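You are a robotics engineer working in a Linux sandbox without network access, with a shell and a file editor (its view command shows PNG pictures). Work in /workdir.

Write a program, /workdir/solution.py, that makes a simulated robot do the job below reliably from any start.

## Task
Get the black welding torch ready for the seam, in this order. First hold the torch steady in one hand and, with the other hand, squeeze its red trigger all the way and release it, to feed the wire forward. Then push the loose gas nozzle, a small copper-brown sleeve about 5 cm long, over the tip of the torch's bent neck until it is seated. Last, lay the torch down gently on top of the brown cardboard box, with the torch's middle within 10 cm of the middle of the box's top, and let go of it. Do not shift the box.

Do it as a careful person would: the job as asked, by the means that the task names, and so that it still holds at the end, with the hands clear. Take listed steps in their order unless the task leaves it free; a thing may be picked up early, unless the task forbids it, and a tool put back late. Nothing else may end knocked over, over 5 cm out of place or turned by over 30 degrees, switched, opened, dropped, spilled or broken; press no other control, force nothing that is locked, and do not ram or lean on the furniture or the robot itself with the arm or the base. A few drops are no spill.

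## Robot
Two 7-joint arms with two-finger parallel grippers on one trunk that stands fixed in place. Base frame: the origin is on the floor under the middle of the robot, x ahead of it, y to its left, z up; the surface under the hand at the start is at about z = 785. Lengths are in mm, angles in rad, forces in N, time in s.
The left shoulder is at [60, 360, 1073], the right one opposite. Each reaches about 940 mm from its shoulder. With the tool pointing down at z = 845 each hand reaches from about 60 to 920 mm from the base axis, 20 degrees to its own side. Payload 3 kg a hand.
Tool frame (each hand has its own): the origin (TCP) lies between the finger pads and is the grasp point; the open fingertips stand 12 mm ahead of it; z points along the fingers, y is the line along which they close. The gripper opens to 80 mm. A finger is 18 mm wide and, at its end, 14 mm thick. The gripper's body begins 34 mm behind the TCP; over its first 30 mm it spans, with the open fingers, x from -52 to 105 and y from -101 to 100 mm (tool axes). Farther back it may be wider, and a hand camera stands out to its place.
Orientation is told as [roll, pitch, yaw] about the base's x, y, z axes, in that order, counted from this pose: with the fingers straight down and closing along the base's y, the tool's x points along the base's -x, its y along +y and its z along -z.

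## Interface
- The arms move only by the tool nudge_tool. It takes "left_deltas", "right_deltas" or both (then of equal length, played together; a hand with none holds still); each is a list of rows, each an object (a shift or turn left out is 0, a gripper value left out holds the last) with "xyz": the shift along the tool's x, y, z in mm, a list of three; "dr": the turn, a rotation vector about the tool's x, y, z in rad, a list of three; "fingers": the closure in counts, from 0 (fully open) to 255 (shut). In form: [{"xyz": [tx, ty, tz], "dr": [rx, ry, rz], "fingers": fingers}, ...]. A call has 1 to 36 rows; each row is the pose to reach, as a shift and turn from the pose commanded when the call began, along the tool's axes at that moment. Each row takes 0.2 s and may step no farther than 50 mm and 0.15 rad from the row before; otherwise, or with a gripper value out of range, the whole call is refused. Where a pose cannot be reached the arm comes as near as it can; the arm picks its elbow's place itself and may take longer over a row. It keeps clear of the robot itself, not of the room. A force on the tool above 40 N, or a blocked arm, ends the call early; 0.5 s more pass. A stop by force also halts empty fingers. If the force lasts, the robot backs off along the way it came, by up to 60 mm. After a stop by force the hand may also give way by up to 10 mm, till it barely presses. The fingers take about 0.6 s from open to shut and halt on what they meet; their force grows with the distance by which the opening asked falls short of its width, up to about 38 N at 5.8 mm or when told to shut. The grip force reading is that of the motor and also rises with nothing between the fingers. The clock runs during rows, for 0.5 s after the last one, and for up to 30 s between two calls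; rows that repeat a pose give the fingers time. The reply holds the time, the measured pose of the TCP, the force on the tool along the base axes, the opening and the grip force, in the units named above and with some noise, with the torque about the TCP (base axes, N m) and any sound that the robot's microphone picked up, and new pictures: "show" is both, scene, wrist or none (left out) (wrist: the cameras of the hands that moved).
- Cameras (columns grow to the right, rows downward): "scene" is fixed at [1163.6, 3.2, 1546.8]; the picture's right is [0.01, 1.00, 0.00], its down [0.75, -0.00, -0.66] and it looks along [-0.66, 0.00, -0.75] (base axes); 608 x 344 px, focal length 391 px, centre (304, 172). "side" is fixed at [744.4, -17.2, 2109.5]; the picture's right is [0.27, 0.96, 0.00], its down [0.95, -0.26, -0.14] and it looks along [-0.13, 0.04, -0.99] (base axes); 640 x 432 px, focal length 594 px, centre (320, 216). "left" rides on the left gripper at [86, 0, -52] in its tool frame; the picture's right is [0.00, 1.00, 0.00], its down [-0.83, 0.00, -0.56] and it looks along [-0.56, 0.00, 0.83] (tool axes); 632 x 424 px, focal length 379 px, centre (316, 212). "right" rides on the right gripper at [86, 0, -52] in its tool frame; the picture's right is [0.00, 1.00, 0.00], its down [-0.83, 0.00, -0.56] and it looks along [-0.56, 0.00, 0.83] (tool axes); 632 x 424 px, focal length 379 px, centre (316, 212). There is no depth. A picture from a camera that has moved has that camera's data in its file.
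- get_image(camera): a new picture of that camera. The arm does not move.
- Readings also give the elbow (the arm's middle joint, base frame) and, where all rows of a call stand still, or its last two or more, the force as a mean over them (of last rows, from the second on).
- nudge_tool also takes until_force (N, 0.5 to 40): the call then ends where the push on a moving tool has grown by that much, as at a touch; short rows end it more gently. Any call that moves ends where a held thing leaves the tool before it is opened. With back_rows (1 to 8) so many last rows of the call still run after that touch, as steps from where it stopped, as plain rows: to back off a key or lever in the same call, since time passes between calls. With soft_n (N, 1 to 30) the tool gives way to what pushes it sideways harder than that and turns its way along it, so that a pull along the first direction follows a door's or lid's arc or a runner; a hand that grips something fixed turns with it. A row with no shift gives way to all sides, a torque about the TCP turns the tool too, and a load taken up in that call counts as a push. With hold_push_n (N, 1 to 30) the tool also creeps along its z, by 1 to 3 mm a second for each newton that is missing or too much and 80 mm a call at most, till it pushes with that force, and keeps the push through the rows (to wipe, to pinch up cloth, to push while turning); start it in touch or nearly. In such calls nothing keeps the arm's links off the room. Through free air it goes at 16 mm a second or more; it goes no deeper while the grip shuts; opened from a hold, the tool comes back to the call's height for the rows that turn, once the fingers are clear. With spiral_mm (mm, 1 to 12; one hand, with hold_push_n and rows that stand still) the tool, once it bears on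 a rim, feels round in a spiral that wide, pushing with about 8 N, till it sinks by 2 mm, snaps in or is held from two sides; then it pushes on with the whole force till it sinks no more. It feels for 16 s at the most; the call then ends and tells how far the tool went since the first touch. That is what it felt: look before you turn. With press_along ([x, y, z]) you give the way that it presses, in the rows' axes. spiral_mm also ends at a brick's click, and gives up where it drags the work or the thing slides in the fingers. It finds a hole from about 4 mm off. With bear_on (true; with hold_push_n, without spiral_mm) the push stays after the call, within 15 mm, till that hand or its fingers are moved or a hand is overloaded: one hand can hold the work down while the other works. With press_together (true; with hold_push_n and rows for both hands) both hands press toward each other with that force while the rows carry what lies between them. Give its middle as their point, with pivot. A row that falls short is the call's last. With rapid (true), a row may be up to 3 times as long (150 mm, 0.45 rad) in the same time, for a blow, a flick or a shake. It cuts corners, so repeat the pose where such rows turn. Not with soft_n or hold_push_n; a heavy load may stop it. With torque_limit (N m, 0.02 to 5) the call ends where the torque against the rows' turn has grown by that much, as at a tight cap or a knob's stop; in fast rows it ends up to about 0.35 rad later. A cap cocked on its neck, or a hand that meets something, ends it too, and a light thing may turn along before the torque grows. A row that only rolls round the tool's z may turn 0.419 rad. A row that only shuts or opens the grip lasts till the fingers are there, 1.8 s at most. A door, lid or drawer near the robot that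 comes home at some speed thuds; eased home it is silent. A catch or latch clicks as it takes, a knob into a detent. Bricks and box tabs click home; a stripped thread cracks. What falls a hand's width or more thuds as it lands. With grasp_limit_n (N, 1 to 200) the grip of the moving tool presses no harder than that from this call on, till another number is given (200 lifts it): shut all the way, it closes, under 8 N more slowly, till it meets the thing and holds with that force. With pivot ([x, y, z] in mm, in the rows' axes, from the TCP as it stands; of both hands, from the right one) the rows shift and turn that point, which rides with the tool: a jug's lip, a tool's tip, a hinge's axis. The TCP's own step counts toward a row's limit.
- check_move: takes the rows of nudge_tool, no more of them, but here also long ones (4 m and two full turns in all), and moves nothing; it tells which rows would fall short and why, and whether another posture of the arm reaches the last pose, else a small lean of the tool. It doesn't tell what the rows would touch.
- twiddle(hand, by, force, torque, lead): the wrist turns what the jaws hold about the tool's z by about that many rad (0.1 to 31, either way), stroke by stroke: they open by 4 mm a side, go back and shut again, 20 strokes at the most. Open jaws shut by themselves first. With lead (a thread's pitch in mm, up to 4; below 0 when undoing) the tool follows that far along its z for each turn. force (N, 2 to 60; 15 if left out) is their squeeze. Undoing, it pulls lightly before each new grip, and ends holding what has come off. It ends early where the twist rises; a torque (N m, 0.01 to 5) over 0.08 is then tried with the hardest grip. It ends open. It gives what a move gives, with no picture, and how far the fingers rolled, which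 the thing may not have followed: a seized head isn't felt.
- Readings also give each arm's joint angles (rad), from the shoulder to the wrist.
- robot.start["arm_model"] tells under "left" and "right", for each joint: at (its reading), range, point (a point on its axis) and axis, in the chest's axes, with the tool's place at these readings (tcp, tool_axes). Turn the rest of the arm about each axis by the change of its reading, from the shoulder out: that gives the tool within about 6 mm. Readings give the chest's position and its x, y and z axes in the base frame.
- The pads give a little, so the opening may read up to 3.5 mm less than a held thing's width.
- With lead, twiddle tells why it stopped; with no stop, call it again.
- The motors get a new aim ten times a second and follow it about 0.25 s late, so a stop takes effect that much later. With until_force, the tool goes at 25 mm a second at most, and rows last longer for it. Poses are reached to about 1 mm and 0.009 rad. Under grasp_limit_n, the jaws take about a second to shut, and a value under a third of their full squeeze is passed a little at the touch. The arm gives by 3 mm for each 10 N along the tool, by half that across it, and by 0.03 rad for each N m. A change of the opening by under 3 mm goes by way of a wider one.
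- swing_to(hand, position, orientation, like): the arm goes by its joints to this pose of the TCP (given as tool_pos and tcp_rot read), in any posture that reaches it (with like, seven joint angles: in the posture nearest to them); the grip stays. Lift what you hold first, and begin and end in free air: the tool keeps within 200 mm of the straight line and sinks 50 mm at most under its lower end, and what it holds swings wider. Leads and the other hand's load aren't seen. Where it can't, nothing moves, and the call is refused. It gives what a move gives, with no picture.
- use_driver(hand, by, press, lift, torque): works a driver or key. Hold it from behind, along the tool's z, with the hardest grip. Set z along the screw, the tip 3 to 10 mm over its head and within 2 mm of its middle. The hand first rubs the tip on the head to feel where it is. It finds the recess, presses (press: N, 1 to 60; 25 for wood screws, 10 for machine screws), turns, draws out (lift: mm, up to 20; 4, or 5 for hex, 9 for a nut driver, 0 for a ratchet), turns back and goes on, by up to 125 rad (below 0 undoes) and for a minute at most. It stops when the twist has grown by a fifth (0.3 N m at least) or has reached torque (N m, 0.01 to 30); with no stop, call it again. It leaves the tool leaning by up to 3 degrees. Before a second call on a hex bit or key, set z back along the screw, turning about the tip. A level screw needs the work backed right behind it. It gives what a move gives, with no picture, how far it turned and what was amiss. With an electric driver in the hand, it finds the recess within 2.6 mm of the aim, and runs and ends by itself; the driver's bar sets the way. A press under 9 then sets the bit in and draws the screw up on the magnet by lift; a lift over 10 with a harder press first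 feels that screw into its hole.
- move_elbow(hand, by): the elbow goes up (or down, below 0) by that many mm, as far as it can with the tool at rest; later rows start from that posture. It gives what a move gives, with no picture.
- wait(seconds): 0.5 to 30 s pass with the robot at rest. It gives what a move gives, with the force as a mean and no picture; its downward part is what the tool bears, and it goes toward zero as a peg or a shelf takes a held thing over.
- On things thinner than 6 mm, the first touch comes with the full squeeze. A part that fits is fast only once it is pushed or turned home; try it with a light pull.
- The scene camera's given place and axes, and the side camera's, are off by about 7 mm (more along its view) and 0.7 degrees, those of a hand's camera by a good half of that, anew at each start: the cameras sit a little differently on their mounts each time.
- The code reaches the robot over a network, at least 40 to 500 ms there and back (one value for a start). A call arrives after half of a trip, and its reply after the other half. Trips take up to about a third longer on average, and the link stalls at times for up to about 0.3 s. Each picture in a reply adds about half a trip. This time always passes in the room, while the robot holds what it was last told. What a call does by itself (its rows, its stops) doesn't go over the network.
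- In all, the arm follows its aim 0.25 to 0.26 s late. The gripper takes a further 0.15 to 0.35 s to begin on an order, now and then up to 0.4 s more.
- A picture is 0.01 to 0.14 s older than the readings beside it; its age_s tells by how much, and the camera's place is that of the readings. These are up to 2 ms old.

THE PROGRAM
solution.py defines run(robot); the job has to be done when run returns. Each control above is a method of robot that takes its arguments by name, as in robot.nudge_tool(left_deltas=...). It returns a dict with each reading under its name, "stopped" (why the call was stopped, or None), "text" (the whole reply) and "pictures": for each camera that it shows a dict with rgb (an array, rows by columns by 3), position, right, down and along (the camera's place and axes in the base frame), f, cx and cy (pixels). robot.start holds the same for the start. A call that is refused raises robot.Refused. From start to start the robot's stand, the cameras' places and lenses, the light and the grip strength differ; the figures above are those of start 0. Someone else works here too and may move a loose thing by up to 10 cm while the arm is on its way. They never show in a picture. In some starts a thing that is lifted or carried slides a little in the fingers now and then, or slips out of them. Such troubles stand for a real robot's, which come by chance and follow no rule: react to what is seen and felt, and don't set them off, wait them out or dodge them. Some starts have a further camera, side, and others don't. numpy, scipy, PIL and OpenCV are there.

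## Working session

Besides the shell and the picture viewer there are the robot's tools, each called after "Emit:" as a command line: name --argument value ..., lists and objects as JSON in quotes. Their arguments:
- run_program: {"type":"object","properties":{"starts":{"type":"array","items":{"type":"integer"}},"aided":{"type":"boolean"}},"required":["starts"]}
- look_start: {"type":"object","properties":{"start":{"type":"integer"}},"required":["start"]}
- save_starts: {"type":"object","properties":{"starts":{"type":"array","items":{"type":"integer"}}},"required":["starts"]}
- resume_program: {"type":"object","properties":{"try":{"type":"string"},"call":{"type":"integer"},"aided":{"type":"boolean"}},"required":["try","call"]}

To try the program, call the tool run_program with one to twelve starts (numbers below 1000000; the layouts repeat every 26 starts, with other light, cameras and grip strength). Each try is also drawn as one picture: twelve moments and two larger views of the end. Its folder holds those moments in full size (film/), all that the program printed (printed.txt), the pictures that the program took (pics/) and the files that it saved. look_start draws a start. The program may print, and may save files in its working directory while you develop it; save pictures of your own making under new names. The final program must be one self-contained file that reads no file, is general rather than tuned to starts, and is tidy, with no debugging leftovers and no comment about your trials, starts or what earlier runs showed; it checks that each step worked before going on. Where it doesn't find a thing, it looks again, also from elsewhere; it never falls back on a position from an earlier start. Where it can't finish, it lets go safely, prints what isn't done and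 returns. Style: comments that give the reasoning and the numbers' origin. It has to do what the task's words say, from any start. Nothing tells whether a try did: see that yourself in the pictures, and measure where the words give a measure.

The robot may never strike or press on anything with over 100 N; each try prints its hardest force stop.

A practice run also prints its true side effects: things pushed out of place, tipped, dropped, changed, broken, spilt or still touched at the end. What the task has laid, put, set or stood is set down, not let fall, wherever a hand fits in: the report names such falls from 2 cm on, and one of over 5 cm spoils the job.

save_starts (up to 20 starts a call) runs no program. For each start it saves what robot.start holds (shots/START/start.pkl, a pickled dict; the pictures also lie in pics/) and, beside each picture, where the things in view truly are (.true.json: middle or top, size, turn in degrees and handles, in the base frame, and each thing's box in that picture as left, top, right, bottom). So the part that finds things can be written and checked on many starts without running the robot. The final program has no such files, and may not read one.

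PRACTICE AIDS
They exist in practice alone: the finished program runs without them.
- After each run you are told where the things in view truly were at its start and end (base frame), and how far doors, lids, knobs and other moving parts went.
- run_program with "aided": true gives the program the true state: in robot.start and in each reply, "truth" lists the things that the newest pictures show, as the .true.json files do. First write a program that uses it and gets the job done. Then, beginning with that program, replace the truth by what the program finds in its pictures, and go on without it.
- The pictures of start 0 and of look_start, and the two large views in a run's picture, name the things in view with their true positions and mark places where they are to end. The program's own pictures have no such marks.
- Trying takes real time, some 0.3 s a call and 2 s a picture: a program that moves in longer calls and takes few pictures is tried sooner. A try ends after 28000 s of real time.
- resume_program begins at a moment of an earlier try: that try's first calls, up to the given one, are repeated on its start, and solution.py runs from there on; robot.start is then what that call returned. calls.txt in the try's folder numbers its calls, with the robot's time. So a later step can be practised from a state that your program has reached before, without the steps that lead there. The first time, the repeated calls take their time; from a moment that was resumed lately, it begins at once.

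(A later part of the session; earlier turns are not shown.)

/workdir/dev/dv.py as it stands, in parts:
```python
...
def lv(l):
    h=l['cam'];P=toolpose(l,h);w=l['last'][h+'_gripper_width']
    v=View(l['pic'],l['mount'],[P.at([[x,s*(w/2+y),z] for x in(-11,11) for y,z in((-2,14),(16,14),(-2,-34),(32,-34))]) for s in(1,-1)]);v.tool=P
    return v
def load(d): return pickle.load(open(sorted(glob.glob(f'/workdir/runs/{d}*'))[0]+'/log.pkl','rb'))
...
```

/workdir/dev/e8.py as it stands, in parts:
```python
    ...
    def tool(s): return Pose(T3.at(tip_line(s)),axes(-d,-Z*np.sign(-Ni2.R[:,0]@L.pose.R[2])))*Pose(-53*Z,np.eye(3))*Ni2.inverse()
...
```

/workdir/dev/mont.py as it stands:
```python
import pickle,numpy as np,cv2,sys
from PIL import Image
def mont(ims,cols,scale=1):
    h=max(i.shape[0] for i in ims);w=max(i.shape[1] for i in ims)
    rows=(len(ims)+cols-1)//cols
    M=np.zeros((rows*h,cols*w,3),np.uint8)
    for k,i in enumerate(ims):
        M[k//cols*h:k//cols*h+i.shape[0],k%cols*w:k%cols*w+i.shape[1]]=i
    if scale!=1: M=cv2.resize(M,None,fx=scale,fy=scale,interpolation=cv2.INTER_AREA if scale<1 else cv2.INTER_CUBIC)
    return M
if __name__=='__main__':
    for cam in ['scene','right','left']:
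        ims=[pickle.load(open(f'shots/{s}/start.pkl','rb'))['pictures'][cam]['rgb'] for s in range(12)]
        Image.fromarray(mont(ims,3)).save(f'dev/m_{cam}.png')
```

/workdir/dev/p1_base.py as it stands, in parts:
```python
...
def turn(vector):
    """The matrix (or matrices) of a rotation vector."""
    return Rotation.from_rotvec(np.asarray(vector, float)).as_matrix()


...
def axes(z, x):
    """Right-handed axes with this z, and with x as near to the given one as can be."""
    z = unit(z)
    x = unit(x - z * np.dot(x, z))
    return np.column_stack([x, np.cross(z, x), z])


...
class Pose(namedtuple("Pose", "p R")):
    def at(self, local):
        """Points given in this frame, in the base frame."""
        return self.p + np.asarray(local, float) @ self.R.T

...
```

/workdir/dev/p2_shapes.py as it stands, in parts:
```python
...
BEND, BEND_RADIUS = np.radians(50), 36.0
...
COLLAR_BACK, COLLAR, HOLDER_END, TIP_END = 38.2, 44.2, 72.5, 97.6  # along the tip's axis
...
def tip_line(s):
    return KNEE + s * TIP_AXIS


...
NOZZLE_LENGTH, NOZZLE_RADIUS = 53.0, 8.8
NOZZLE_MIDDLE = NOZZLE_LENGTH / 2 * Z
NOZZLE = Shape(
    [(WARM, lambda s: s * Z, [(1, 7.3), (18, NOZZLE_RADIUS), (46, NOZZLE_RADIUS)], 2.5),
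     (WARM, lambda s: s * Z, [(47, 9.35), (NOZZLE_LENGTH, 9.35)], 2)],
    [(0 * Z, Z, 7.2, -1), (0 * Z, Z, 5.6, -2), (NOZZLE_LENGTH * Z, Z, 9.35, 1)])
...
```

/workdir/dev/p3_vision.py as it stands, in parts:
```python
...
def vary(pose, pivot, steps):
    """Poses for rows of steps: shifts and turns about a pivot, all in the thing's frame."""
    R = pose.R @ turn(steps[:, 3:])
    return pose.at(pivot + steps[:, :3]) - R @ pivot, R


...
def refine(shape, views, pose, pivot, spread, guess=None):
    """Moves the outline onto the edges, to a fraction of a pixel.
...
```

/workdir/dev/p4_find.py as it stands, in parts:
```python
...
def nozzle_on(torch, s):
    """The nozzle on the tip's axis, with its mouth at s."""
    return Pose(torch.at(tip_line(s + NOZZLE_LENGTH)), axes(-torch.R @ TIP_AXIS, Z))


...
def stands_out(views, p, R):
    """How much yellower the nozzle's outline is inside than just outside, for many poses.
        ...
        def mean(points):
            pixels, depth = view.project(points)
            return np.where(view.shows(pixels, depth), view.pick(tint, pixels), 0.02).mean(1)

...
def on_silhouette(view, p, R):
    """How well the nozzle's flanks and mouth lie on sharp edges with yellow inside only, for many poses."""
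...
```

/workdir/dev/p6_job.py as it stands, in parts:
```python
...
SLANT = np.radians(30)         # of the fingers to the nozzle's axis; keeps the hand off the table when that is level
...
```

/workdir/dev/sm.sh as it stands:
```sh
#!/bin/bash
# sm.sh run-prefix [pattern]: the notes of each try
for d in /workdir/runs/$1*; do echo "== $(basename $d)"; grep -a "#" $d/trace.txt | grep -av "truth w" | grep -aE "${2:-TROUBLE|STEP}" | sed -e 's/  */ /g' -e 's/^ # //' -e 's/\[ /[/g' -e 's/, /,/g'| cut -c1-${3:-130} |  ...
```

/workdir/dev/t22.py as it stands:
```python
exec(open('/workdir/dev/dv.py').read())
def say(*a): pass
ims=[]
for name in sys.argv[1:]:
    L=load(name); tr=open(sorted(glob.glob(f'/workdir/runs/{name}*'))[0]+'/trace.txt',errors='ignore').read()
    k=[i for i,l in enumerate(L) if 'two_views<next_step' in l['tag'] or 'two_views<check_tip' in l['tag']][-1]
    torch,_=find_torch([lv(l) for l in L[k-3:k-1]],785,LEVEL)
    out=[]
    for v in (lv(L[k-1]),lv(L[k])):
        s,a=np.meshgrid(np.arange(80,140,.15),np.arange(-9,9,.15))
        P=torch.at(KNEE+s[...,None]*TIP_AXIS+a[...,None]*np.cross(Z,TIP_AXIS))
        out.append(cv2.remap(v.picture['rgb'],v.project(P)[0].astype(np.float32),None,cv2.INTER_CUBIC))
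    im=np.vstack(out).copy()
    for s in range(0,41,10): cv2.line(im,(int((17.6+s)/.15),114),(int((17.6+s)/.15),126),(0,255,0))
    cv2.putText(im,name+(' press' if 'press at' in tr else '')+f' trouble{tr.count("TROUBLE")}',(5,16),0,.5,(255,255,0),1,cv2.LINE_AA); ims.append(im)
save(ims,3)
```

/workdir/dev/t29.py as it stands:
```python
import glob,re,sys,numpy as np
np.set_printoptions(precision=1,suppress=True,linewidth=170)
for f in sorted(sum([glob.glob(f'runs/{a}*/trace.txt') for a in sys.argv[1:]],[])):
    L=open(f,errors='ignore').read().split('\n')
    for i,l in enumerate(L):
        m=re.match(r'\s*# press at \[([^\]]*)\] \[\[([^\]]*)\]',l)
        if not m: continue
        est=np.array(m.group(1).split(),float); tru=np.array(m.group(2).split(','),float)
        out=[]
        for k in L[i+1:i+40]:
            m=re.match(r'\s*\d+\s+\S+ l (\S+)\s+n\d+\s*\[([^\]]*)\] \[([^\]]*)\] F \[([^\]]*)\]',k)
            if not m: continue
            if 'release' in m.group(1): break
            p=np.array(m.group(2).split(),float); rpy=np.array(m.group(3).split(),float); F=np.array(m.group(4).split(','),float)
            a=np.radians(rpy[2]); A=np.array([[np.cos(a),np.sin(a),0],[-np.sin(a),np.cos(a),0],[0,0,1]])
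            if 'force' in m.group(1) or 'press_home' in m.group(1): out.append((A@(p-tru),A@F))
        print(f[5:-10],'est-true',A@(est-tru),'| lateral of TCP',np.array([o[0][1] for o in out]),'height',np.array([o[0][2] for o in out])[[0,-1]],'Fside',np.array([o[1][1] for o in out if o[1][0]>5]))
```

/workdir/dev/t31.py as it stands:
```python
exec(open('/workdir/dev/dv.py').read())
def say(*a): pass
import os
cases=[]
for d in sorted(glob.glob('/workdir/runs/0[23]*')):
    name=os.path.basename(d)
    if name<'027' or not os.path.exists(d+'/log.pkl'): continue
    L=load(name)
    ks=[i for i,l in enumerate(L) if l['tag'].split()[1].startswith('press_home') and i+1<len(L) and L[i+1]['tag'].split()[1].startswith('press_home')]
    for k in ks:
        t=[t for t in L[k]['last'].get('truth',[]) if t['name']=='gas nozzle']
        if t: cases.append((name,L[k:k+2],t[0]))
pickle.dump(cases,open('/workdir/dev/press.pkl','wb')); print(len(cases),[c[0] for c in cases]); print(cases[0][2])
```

```bash
cd /workdir && python3 dev/t29.py 040; dev/sm.sh 040_start5 'TROUBLE|FAULT|wire [0-9]|wide fit|entered|push|on tip|press at' 70; sed -i 's/save(ims,3)/save(ims,4)/' dev/t22.py; python3 dev/t22.py $(ls runs | grep ^040)
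```

```text
040_start1 est-true [ 0.1  0.1 -0.4] | lateral of TCP [-2.1 -1.  -1.7 -1.9 -2.7] height [-3.3 -5.5] Fside [-1.8 -1.8 -1.4]
040_start12 est-true [-0.8 -0.3 -0.5] | lateral of TCP [-2.  -1.  -1.7 -2.5 -2.4 -3.6 -3.9 -3.5] height [-0.8 -4.9] Fside [-2.3 -3.4 -1.5 -2.  -3.2]
040_start3 est-true [-0.3  0.2 -0.4] | lateral of TCP [-1.6 -1.  -0.3 -2.8 -2.9 -3.1 -3.3 -3. ] height [-3.2 -5.3] Fside [-2.5 -3.1 -2.6 -1.9 -2.9]
040_start4 est-true [-1.1 -0.2 -0.4] | lateral of TCP [-0.8 -0.8 -1.3 -4.1 -3.9 -4.4 -3.8 -3.5 -3.7] height [-2.  -3.7] Fside [-2.6 -3.  -3.8 -3.3 -2.6 -3.9]
040_start5 est-true [-12.   -0.9  -0. ] | lateral of TCP [-1.3 -0.4 -3.1 -3.2 -2.9 -2.7 -3.8 -3.7 -4.1 -3.6 -3.7 -4.9 -5.4 -6.2] height [ 0.3 -2.2] Fside [-1.6 -1.5 -2.3 -2.  -1.4 -1.8 -2.2 -2.6 -2.9 -3.4 -4.9 -4.5]
040_start5 est-true [-3.6 -0.2  0.4] | lateral of TCP [-0.9 -1.1 -2.  -3.  -2.5 -3.1 -3.9 -4.6 -4.4 -4.  -4.8] height [ 0.9 -3.1] Fside [-0.5  0.6  0.7  0.2 -0.3 -1.1 -1.8 -3. ]
040_start6 est-true [-2.3 -0.5 -0.2] | lateral of TCP [-0.9 -2.4 -1.7 -2.3] height [-2.4 -4. ] Fside [-0.2 -1.7 -2.3]
040_start7 est-true [1.2 0.5 1.8] | lateral of TCP [-0.8 -2.5 -2.9 -3.  -2.4 -2.7] height [4.4 0.4] Fside [-0.4 -1.5 -2.9 -1.8 -1.5]
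== 040_start5
FAULT carry3;TROUBLE induced slip;wide fit [0.42 -0.42 0.16] [0.2 -0.9 0. ];wire 0.28;entered 65.51 None;push 24 13.96 23.76 ;on tip 46.14 46.6 score 5.43 0.68;press at [600.6 81.52 818.97] [[592.0,90.0,819.0]];push 9 15.88 41.57 ;push 12 16.15 39.45 ;push 15 17.29 37.03 ;push 18 17.42 33.91 ;push 21 16.99 30.7 ;push 24 17.66 28.08 ;push 27 17.72 24.77 ;push 30 17.36 21.2 ;push 33 18.11 19.44 ;push 36 19.85 17.59 ;push 39 21.96 15.35 ;push 42 22.92 13.48 ;TROUBLE the nozzle did not snap home;on tip 59.05 59.33 score 6.55 0.89;on tip 55.37 55.23 score 5.55 0.83;press at [595.53 84.37 825.4 ] [[593.0,87.0,825.0]];push 9 17.7 44.28 ;push 12 20.22 41.71 ;push 15 20.71 39.49 ;push 18 20.6 35.65 ;push 21 20.26 33.01 ;push 24 22.06 31.08 ;push 27 23.77 29.02 ;push 30 24.44 26.25 snap;on tip 45.22 45.9 score 6.42 0.93;
```

View /workdir/dev/v.png

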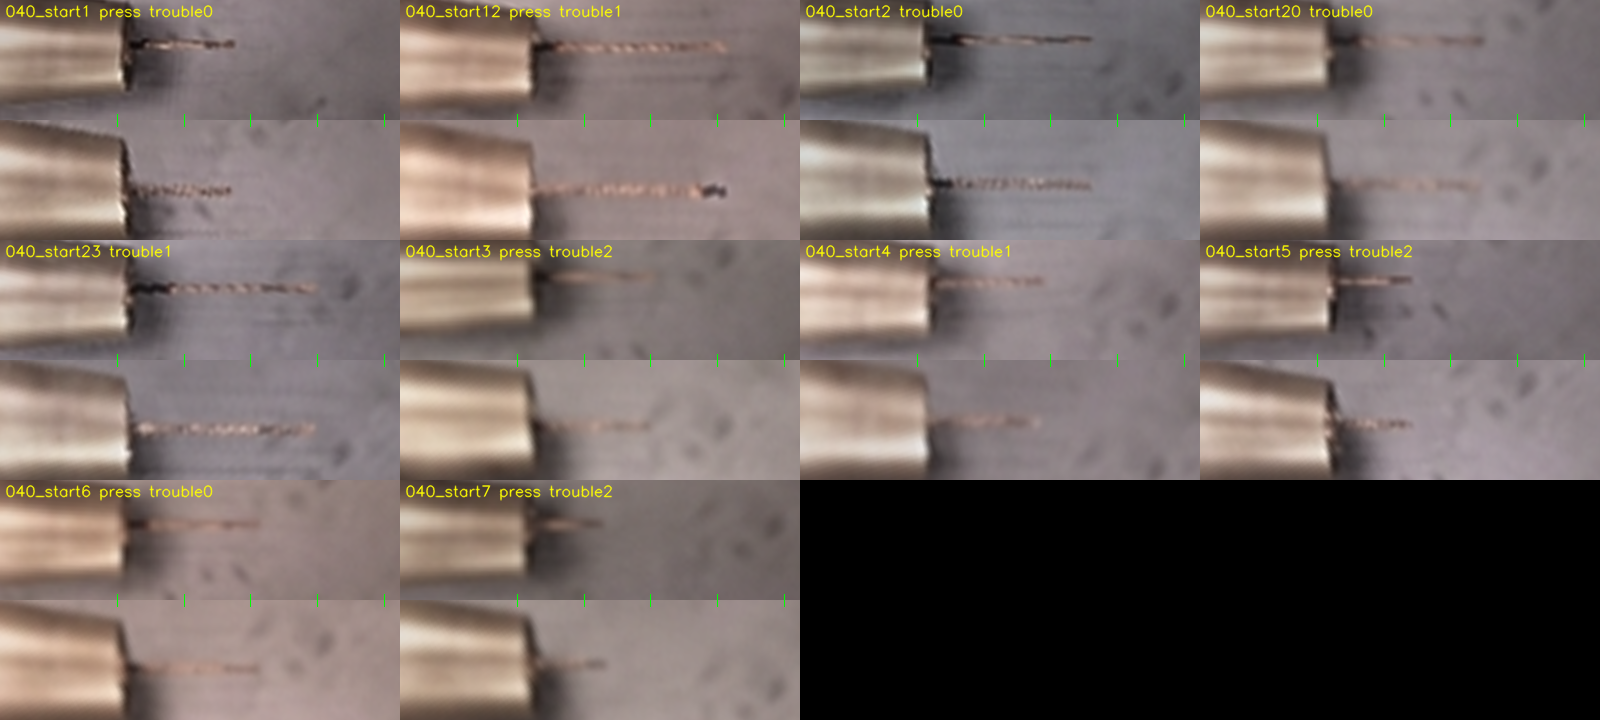

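```bash
cd /workdir && sed -i "s#runs/0\[23\]\*#runs/0[234]*#" dev/t31.py && python3 dev/t31.py >/dev/null && cat > dev/t32.py <<'E'
exec(open('/workdir/dev/dv.py').read())
def say(*a): pass
from multiprocessing import Pool
cv2.setNumThreads(1)
cases=[c for c in pickle.load(open('/workdir/dev/press.pkl','rb')) if c[0]!='037_start18']
def fit(views,torch,strides,seed):
    random, seated = np.random.default_rng(seed), nozzle_on(torch, COLLAR)
    steps = random.normal(size=(6000, 6)) * [4, 2.5, 0, 0.03, 0.05, 0]
    steps[:, 2] = -random.uniform(-4, TIP_END - COLLAR - 4, len(steps))
    for aside,along in strides:
        p, R = vary(seated, NOZZLE_LENGTH * Z, steps)
        colour, edges = stands_out(views, p, R), np.mean([on_silhouette(view, p, R) for view in views], 0)
        best = steps[np.argsort(-colour - 0.02 * edges)[:10]]
        steps = np.repeat(best, 100, 0) + random.normal(size=(1000, 6)) * [aside, aside, along, 0.01*aside, 0.01*aside, 0]
    p, R = vary(seated, NOZZLE_LENGTH * Z, best.mean(0, keepdims=True))
    return refine(NOZZLE, views, Pose(p[0], R[0]), NOZZLE_MIDDLE, [1, 1, 2, 0.02, 0.02, 0.001])[0]
V=[((1,1),(.4,.4),(0,0)),((1,1),(.4,10),(.4,1),(0,0)),((1,8),(1,8),(.4,1),(0,0))]
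def one(c):
    name,ls,t=c
    vs=[lv(l) for l in ls]; tool=vs[0].tool
    sl=SLANT if np.arcsin(-tool.R[2,2])<0.75 else np.radians(57)
    n=tool*Pose(np.array([9.,0,12]),turn(sl*Y)); out=-n.R[:,2]
    R=axes(n.R[:,0],out)@turn(-BEND*Z); torch=Pose(n.p-R@tip_line(HOLDER_END+12+53),R)
    return [[(fit(vs,torch,v,s).at(NOZZLE_MIDDLE)-t['centre'])@n.R for v in V] for s in (0,1)]
with Pool(2) as P: E=np.array(P.map(one,cases,1))
for c,e in zip(cases,E):
    if abs(e).max()>4: print(c[0],e[:,:,2].round(1).tolist())
print('rms',np.sqrt((E**2).mean((0,1))).round(2)); print('max',abs(E).max((0,1)).round(1))
E
time OMP_NUM_THREADS=1 python3 dev/t32.py
```

```text
028_start17 [[4.9, 4.5, 4.3], [4.0, 4.1, 4.2]]
028_start17 [[-0.3, 1.6, 1.6], [5.9, 6.1, 3.6]]
029_start17 [[4.6, 4.6, 4.2], [1.7, 2.4, 2.5]]
029_start20 [[2.7, 2.8, -0.1], [12.8, 14.5, 13.7]]
029_start22 [[4.0, 3.9, 4.1], [4.1, 4.1, 4.1]]
035_start4 [[-0.4, 0.0, 14.5], [2.7, 2.7, 2.6]]
038_start4 [[0.5, 8.8, 3.3], [0.3, 0.2, 2.1]]
039_start4 [[2.9, 3.2, 1.7], [3.7, 3.3, 5.4]]
040_start12 [[3.4, 3.4, 5.0], [0.1, 0.2, 0.4]]
040_start4 [[0.8, 5.0, 4.0], [5.3, 5.3, 5.1]]
040_start5 [[14.5, 15.1, 15.7], [3.9, 3.6, 13.8]]
rms [[1.26 0.49 2.9 ]
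 [1.27 0.5  3.27]
 [1.16 0.49 3.75]]
max [[ 6.1  1.3 14.5]
 [ 6.4  1.3 15.1]
 [ 4.   1.3 15.7]]
real	1m29.894s
user	2m47.513s
sys	0m5.401s
```

```bash
cd /workdir && python3 dev/final.py && wc -l solution.py && sed -n 1,330p solution.py
```

```text
unused: ['__mul__']
1608 lines; longest 120 0
1608 solution.py
"""Feed the wire of a welding torch, push its gas nozzle on and lay it on the carton.

The hand cameras are first calibrated on the table's stains; things are then found by
fitting their outlines to pictures from two sides.  The right hand holds the torch, the
left one works the trigger and the nozzle.  Before each step the program looks how things
stand, so after a slip, or when a thing has been moved, it goes on from what it sees.

Lengths are in mm, angles in rad, forces in N.  A pose is a pair (place, axes); the
axes are the columns of a 3 x 3 matrix, in the robot's base frame.
"""
from collections import namedtuple

import cv2
import numpy as np
from scipy.ndimage import maximum_filter
from scipy.optimize import least_squares
from scipy.spatial.distance import cdist
from scipy.spatial.transform import Rotation


# ----------------------------------------------------------------------------- geometry

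X, Y, Z = np.eye(3)
DOWN = np.diag([-1.0, 1.0, -1.0])  # the tool's axes at roll = pitch = yaw = 0


class Trouble(Exception):
    """A step did not work; the text says what was seen or felt."""


def unit(v):
    v = np.asarray(v, float)
    return v / np.maximum(np.linalg.norm(v, axis=-1, keepdims=True), 1e-9)


def turn(vector):
    """The matrix (or matrices) of a rotation vector."""
    return Rotation.from_rotvec(np.asarray(vector, float)).as_matrix()


def turn_of(matrix):
    return Rotation.from_matrix(matrix).as_rotvec()


def axes(z, x):
    """Right-handed axes with this z, and with x as near to the given one as can be."""
    z = unit(z)
    x = unit(x - z * np.dot(x, z))
    return np.column_stack([x, np.cross(z, x), z])


def heading(v):
    return np.arctan2(v[1], v[0])


def level(angle):
    """The level direction with this heading."""
    return np.array([np.cos(angle), np.sin(angle), 0.0])


def wrap(angle):
    return (angle + np.pi) % (2 * np.pi) - np.pi


class Pose(namedtuple("Pose", "p R")):
    def at(self, local):
        """Points given in this frame, in the base frame."""
        return self.p + np.asarray(local, float) @ self.R.T

    def local(self, points):
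        return (np.asarray(points, float) - self.p) @ self.R

    def __mul__(self, other):
        return Pose(self.at(other.p), self.R @ other.R)

    def inverse(self):
        return Pose(-self.p @ self.R, self.R.T)

    def shifted(self, by):
        return Pose(self.p + by, self.R)

    def turned(self, vector, about):
        """This pose after a turn (base axes) about a point."""
        Q = turn(vector)
        return Pose(about + Q @ (self.p - about), Q @ self.R)


# ------------------------------------------------------------------- the things' shapes

DARK, WARM, RED, PLAIN = range(4)  # how a part looks; PLAIN: told by its outline alone
RIM_ANGLES = np.radians([0, 40, -40, 90, -90, 140, -140, 180])  # from the camera's side


class Shape:
    """A thing as a chain of round slices, for drawing its outline from any side.

    parts: (look, function of s giving the centre line, [(s, radius), ...], spacing).
    rims:  (centre, axis, radius, face) of sharp circular edges; face is +1 or -1 where
           the whole circle shows from that end of the axis, +2 or -2 where it shows
           from there only, as a hole's does, and 0 for a mere seam.
    """

    def __init__(self, parts, rims):
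        rows = []
        for look, line, profile, spacing in parts:
            s_at, r_at = np.transpose(profile)
            count = max(2, round((s_at[-1] - s_at[0]) / spacing))
            for s in s_at[0] + (np.arange(count) + 0.5) / count * (s_at[-1] - s_at[0]):
                slope = np.interp(s + 0.5, s_at, r_at) - np.interp(s - 0.5, s_at, r_at)
                along = unit(line(s + 0.1) - line(s - 0.1))
                rows.append([*line(s), *along, np.interp(s, s_at, r_at), slope, look])
        rows = np.array(rows)
        self.centre, self.along = rows[:, :3], rows[:, 3:6]
        self.radius, self.slope, self.look = rows[:, 6], rows[:, 7], rows[:, 8].astype(int)
        rims = np.array([np.hstack(rim) for rim in rims], float).reshape(-1, 8)
        self.rims = rims[:, :3], rims[:, 3:6], rims[:, 6], rims[:, 7]
        # A thick black part merges with its own shadow, so its outline counts less.
        trust = np.where((self.look == DARK) & (self.radius > 10), 0.15, 1.0)
        self.trust = np.concatenate([trust, trust, np.ones(len(RIM_ANGLES) * len(rims))])

    def outline(self, eye):
        """Edge points, their directions and whether they show, all in the thing's frame.

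        eye holds one place of the camera (in that frame) for each pose to be tried.
        The two sides of all slices come first, then the rims.
        """
        ray = self.centre - eye[:, None]
        ray -= self.along * np.sum(ray * self.along, -1, keepdims=True)
        gap = np.linalg.norm(ray, axis=-1, keepdims=True)
        ray /= gap + 1e-9
        side = np.cross(self.along, ray)
        radius, slope = self.radius[:, None], self.slope[:, None]
        # From close by, the line of sight grazes a slice a little short of its middle.
        short = np.minimum(radius / (gap + 1e-9), 0.95)
        points, runs, shows = [], [], []
        for sign in (1, -1):
            out = sign * side * np.sqrt(1 - short ** 2) - ray * short
            points.append(self.centre + radius * out)
            runs.append(self.along + slope * out)
            shows.append(gap[..., 0] > 1.3 * self.radius)
        centre, axis, radius, face = self.rims
        back = eye[:, None] - centre
        ahead = np.sum(back * axis, -1)
        near = unit(back - axis * ahead[..., None])
        side = np.cross(axis, near)
        for angle in RIM_ANGLES:
            points.append(centre + radius[:, None] * (near * np.cos(angle) + side * np.sin(angle)))
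            runs.append(side * np.cos(angle) - near * np.sin(angle))
            facing = ahead * np.sign(face) > 0.3 * np.linalg.norm(back, axis=-1)
            shows.append(facing | (abs(face) < 2) & (abs(angle) < 1))
        return np.concatenate(points, 1), np.concatenate(runs, 1), np.concatenate(shows, 1)


# The torch's frame: x runs along the handle toward the neck, from the front screw; y is
# the side of the trigger, to which the neck also bends.  The sizes were measured in
# top views of the torch, taken with a calibrated hand camera.
BEND, BEND_RADIUS = np.radians(50), 36.0
KNEE = np.array([125.4, 0.0, 0.0])  # where the handle's axis and the tip's axis meet
LEAD_IN = BEND_RADIUS * np.tan(BEND / 2)  # from either end of the bend to the knee
TIP_AXIS = np.array([np.cos(BEND), np.sin(BEND), 0.0])
COLLAR_BACK, COLLAR, HOLDER_END, TIP_END = 38.2, 44.2, 72.5, 97.6  # along the tip's axis


def handle_line(s):
    return s * X


def tip_line(s):
    return KNEE + s * TIP_AXIS


def bend_line(s):
    start = KNEE - LEAD_IN * X
    return start + BEND_RADIUS * (np.sin(s / BEND_RADIUS) * X + (1 - np.cos(s / BEND_RADIUS)) * Y)


HANDLE_PARTS = [
    (DARK, handle_line, [(-182, 8.5), (-140, 12.5)], 10),
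    (DARK, handle_line, [(-138, 13), (-125, 19), (-102, 17.2), (-36, 16.8), (-12, 18.6), (21, 17.3), (29, 11)], 7),
    (RED, lambda s: s * X + 25.3 * Y, [(-44, 4.4), (5, 4.4)], 6),
    (WARM, handle_line, [(30, 10), (39, 10)], 4),
    (WARM, handle_line, [(42, 6.5), (KNEE[0] - LEAD_IN, 6.5)], 5)]
HANDLE_RIMS = [(29 * X, X, 10, 0), (40 * X, X, 10, 0)]
BEND_PARTS = [
    (WARM, bend_line, [(0, 6.5), (BEND * BEND_RADIUS, 6.5)], 4),
    (WARM, tip_line, [(LEAD_IN, 6.5), (COLLAR_BACK - 2, 6.5)], 4),
    (DARK, tip_line, [(COLLAR_BACK + 1, 8.8), (COLLAR - 1, 8.8)], 2)]
BEND_RIMS = [(tip_line(COLLAR_BACK), TIP_AXIS, 8.8, 0), (tip_line(COLLAR), TIP_AXIS, 8.8, 0)]
TIP_PARTS = [
    (WARM, tip_line, [(COLLAR + 3, 5.05), (HOLDER_END - 1, 5.05)], 3),
    (WARM, tip_line, [(HOLDER_END + 2, 2.4), (TIP_END - 1, 2.4)], 3)]
TIP_RIMS = [(tip_line(HOLDER_END), TIP_AXIS, 5.05, 0), (tip_line(TIP_END), TIP_AXIS, 2.4, 0)]
TORCH = Shape(HANDLE_PARTS + BEND_PARTS + TIP_PARTS, HANDLE_RIMS + BEND_RIMS + TIP_RIMS)
TIP = Shape(BEND_PARTS + TIP_PARTS, BEND_RIMS + TIP_RIMS)
WIRE = Shape([(PLAIN, tip_line, [(TIP_END, 0.5), (TIP_END + 30, 0.5)], 3)], [])  # as much as is to stay out

# The nozzle's frame: z runs from its narrow end to its mouth, the wide end, which goes
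# onto the torch first and on which it stands.  Measured like the torch.
NOZZLE_LENGTH, NOZZLE_RADIUS = 53.0, 8.8
NOZZLE_MIDDLE = NOZZLE_LENGTH / 2 * Z
NOZZLE = Shape(
    [(WARM, lambda s: s * Z, [(1, 7.3), (18, NOZZLE_RADIUS), (46, NOZZLE_RADIUS)], 2.5),
     (WARM, lambda s: s * Z, [(47, 9.35), (NOZZLE_LENGTH, 9.35)], 2)],
    [(0 * Z, Z, 7.2, -1), (0 * Z, Z, 5.6, -2), (NOZZLE_LENGTH * Z, Z, 9.35, 1)])

# The carton's frame lies in the middle of its top, whose four edges are all that is drawn.
CARTON_HALF, CARTON_HEIGHT = 100.0, 70.0
CARTON = Shape(
    [(PLAIN, lambda s, out=out: CARTON_HALF * out + s * np.cross(Z, out), [(-90, 0), (90, 0)], 12)
     for out in (X, Y, -X, -Y)], [])


# ----------------------------------------------------------------------------- pictures

def ramp(value, low, high):
    return np.clip((value - low) / (high - low), 0, 1)


class View:
    """A picture with its camera.  mount is the correction of the camera's given pose."""

    def __init__(self, picture, mount=np.zeros(6), hidden=()):
        self.picture = picture
        u, _, vt = np.linalg.svd(np.column_stack([picture[k] for k in ("right", "down", "along")]))
        self.given = Pose(np.array(picture["position"], float), u @ vt)
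        self.f = picture["f"]
        self.middle = np.array([picture["cx"], picture["cy"]]) - 0.5
        self.height, self.width = picture["rgb"].shape[:2]
        self.set_mount(mount)
        # Logarithms make contrasts independent of the exposure, and taking off the
        # picture's median removes the colour cast.
        self.log = np.log(picture["rgb"].astype(np.float32) + 8)
        self.log -= np.median(self.log[::4, ::4].reshape(-1, 3), 0)
        self.clear = np.ones((self.height, self.width), np.uint8)
        for corners in hidden:
            pixels, depth = self.project(corners)
            if depth.min() > 5:
                cv2.fillConvexPoly(self.clear, cv2.convexHull(pixels.round().astype(np.int32)), 0)
        self.cache = {}

    def set_mount(self, mount):
        self.camera = self.given * Pose(mount[:3], turn(mount[3:6]))

    def hide(self, shape, pose):
        """Takes a known thing, and 2 mm round it, out of what the picture is taken to show."""
        for pixel, depth, radius in zip(*self.project(pose.at(shape.centre)), shape.radius):
            if depth > 30:
                cv2.circle(self.clear, pixel.round().astype(int).tolist(), int((radius + 2) * self.f / depth), 0, -1)

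    def project(self, points):
        seen = self.camera.local(points)
        return self.middle + self.f * seen[..., :2] / np.maximum(seen[..., 2:], 1), seen[..., 2]

    def on_level(self, pixels, z):
        """Where the lines of sight through these pixels meet the level z."""
        rays = np.column_stack([(pixels - self.middle) / self.f, np.ones(len(pixels))]) @ self.camera.R.T
        return self.camera.p + rays * ((z - self.camera.p[2]) / rays[:, 2:])

    def shows(self, pixels, depth):
        u, v = pixels[..., 0], pixels[..., 1]
        inside = (depth > 15) & (u > 2) & (u < self.width - 3) & (v > 2) & (v < self.height - 3)
        return inside & (self.pick(self.clear, pixels) > 0)

    def pick(self, image, pixels):
        u = np.clip(pixels[..., 0] + 0.5, 0, self.width - 1).astype(np.int32)
        v = np.clip(pixels[..., 1] + 0.5, 0, self.height - 1).astype(np.int32)
        return image[v, u]

    def channels(self, blur):
        """Brightness, red over green and green over blue."""
        red, green, blue = cv2.split(cv2.GaussianBlur(self.log, (0, 0), blur))
        return (red + green + blue) / 3, red - green, green - blue

    def tint(self):
        """High on the nozzle, highlights and all; rust and bare copper are redder."""
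        _, red, yellow = self.channels(1.0)
        return np.minimum(yellow - 0.6 * red, 0.12)

    def contrast(self):
        """Three channels for finding edges; colour differences are small, so count more."""
        if "contrast" not in self.cache:
            bright, (_, red, yellow) = self.channels(0.7)[0], self.channels(1.2)
            self.cache["contrast"] = cv2.merge([bright, 2 * red, 2 * yellow])
        return self.cache["contrast"]

    def cues(self, blur=0):
        """Edge direction (as a doubled angle, 2 channels) and how DARK, WARM and RED it is."""
        if 0 not in self.cache:
            du, dv = (cv2.Sobel(self.contrast(), cv2.CV_32F, *d, scale=1 / 8) for d in ((1, 0), (0, 1)))
            a, b = (du * du - dv * dv).sum(2), 2 * (du * dv).sum(2)
            # Steps of over about 4 % a pixel count alike; the table's stains stay below.
            strength = np.hypot(a, b) + 0.04 ** 2
            bright, red, yellow = self.channels(1.0)
            dark = ramp(-bright, 0.1, 0.4) * (1 - ramp(red, 0.1, 0.2))
            warm = ramp(red + yellow, 0.05, 0.22)
            self.cache[0] = np.dstack([a / strength, b / strength, dark, warm, ramp(red, 0.15, 0.32)])
        if blur not in self.cache:
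            soft = np.dstack([cv2.GaussianBlur(c, (0, 0), blur) for c in np.moveaxis(self.cache[0], 2, 0)])
            soft[..., :2] *= np.hypot(1, blur / 1.5)  # gives a line back the height it lost
            self.cache[blur] = soft
        return self.cache[blur]


class Map:
    """A grid of square cells on a level plane; rows run along x, columns along y."""

    def __init__(self, middle, half, cell):
        self.corner, self.cell = np.asarray(middle, float)[:2] - half, cell
        self.size = int(2 * half / cell)

    def to_pixels(self, view, z):
        """The homography from (column, row) to the view's pixels."""
        lens = np.array([[view.f, 0, view.middle[0]], [0, view.f, view.middle[1]], [0, 0, 1]])
        origin = np.append(self.corner, z) - view.camera.p
        return lens @ view.camera.R.T @ np.column_stack([self.cell * Y, self.cell * X, origin])

    def draw(self, view, image, z):
        """The image laid on the level z, and the cells that the view shows."""
        H, size = self.to_pixels(view, z), (self.size, self.size)
        flags = cv2.INTER_LINEAR | cv2.WARP_INVERSE_MAP
        rows, columns = np.ogrid[:self.size, :self.size]
        seen = cv2.warpPerspective(view.clear.astype(np.float32), H, size, flags=flags) > 0.99
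        seen &= H[2, 0] * columns + H[2, 1] * rows + H[2, 2] > 0
        return cv2.warpPerspective(image, H, size, flags=flags, borderMode=cv2.BORDER_REPLICATE), seen

    def place(self, row, column):
        return self.corner + self.cell * np.stack([row, column], -1)


def peaks(score, spacing, count):
```

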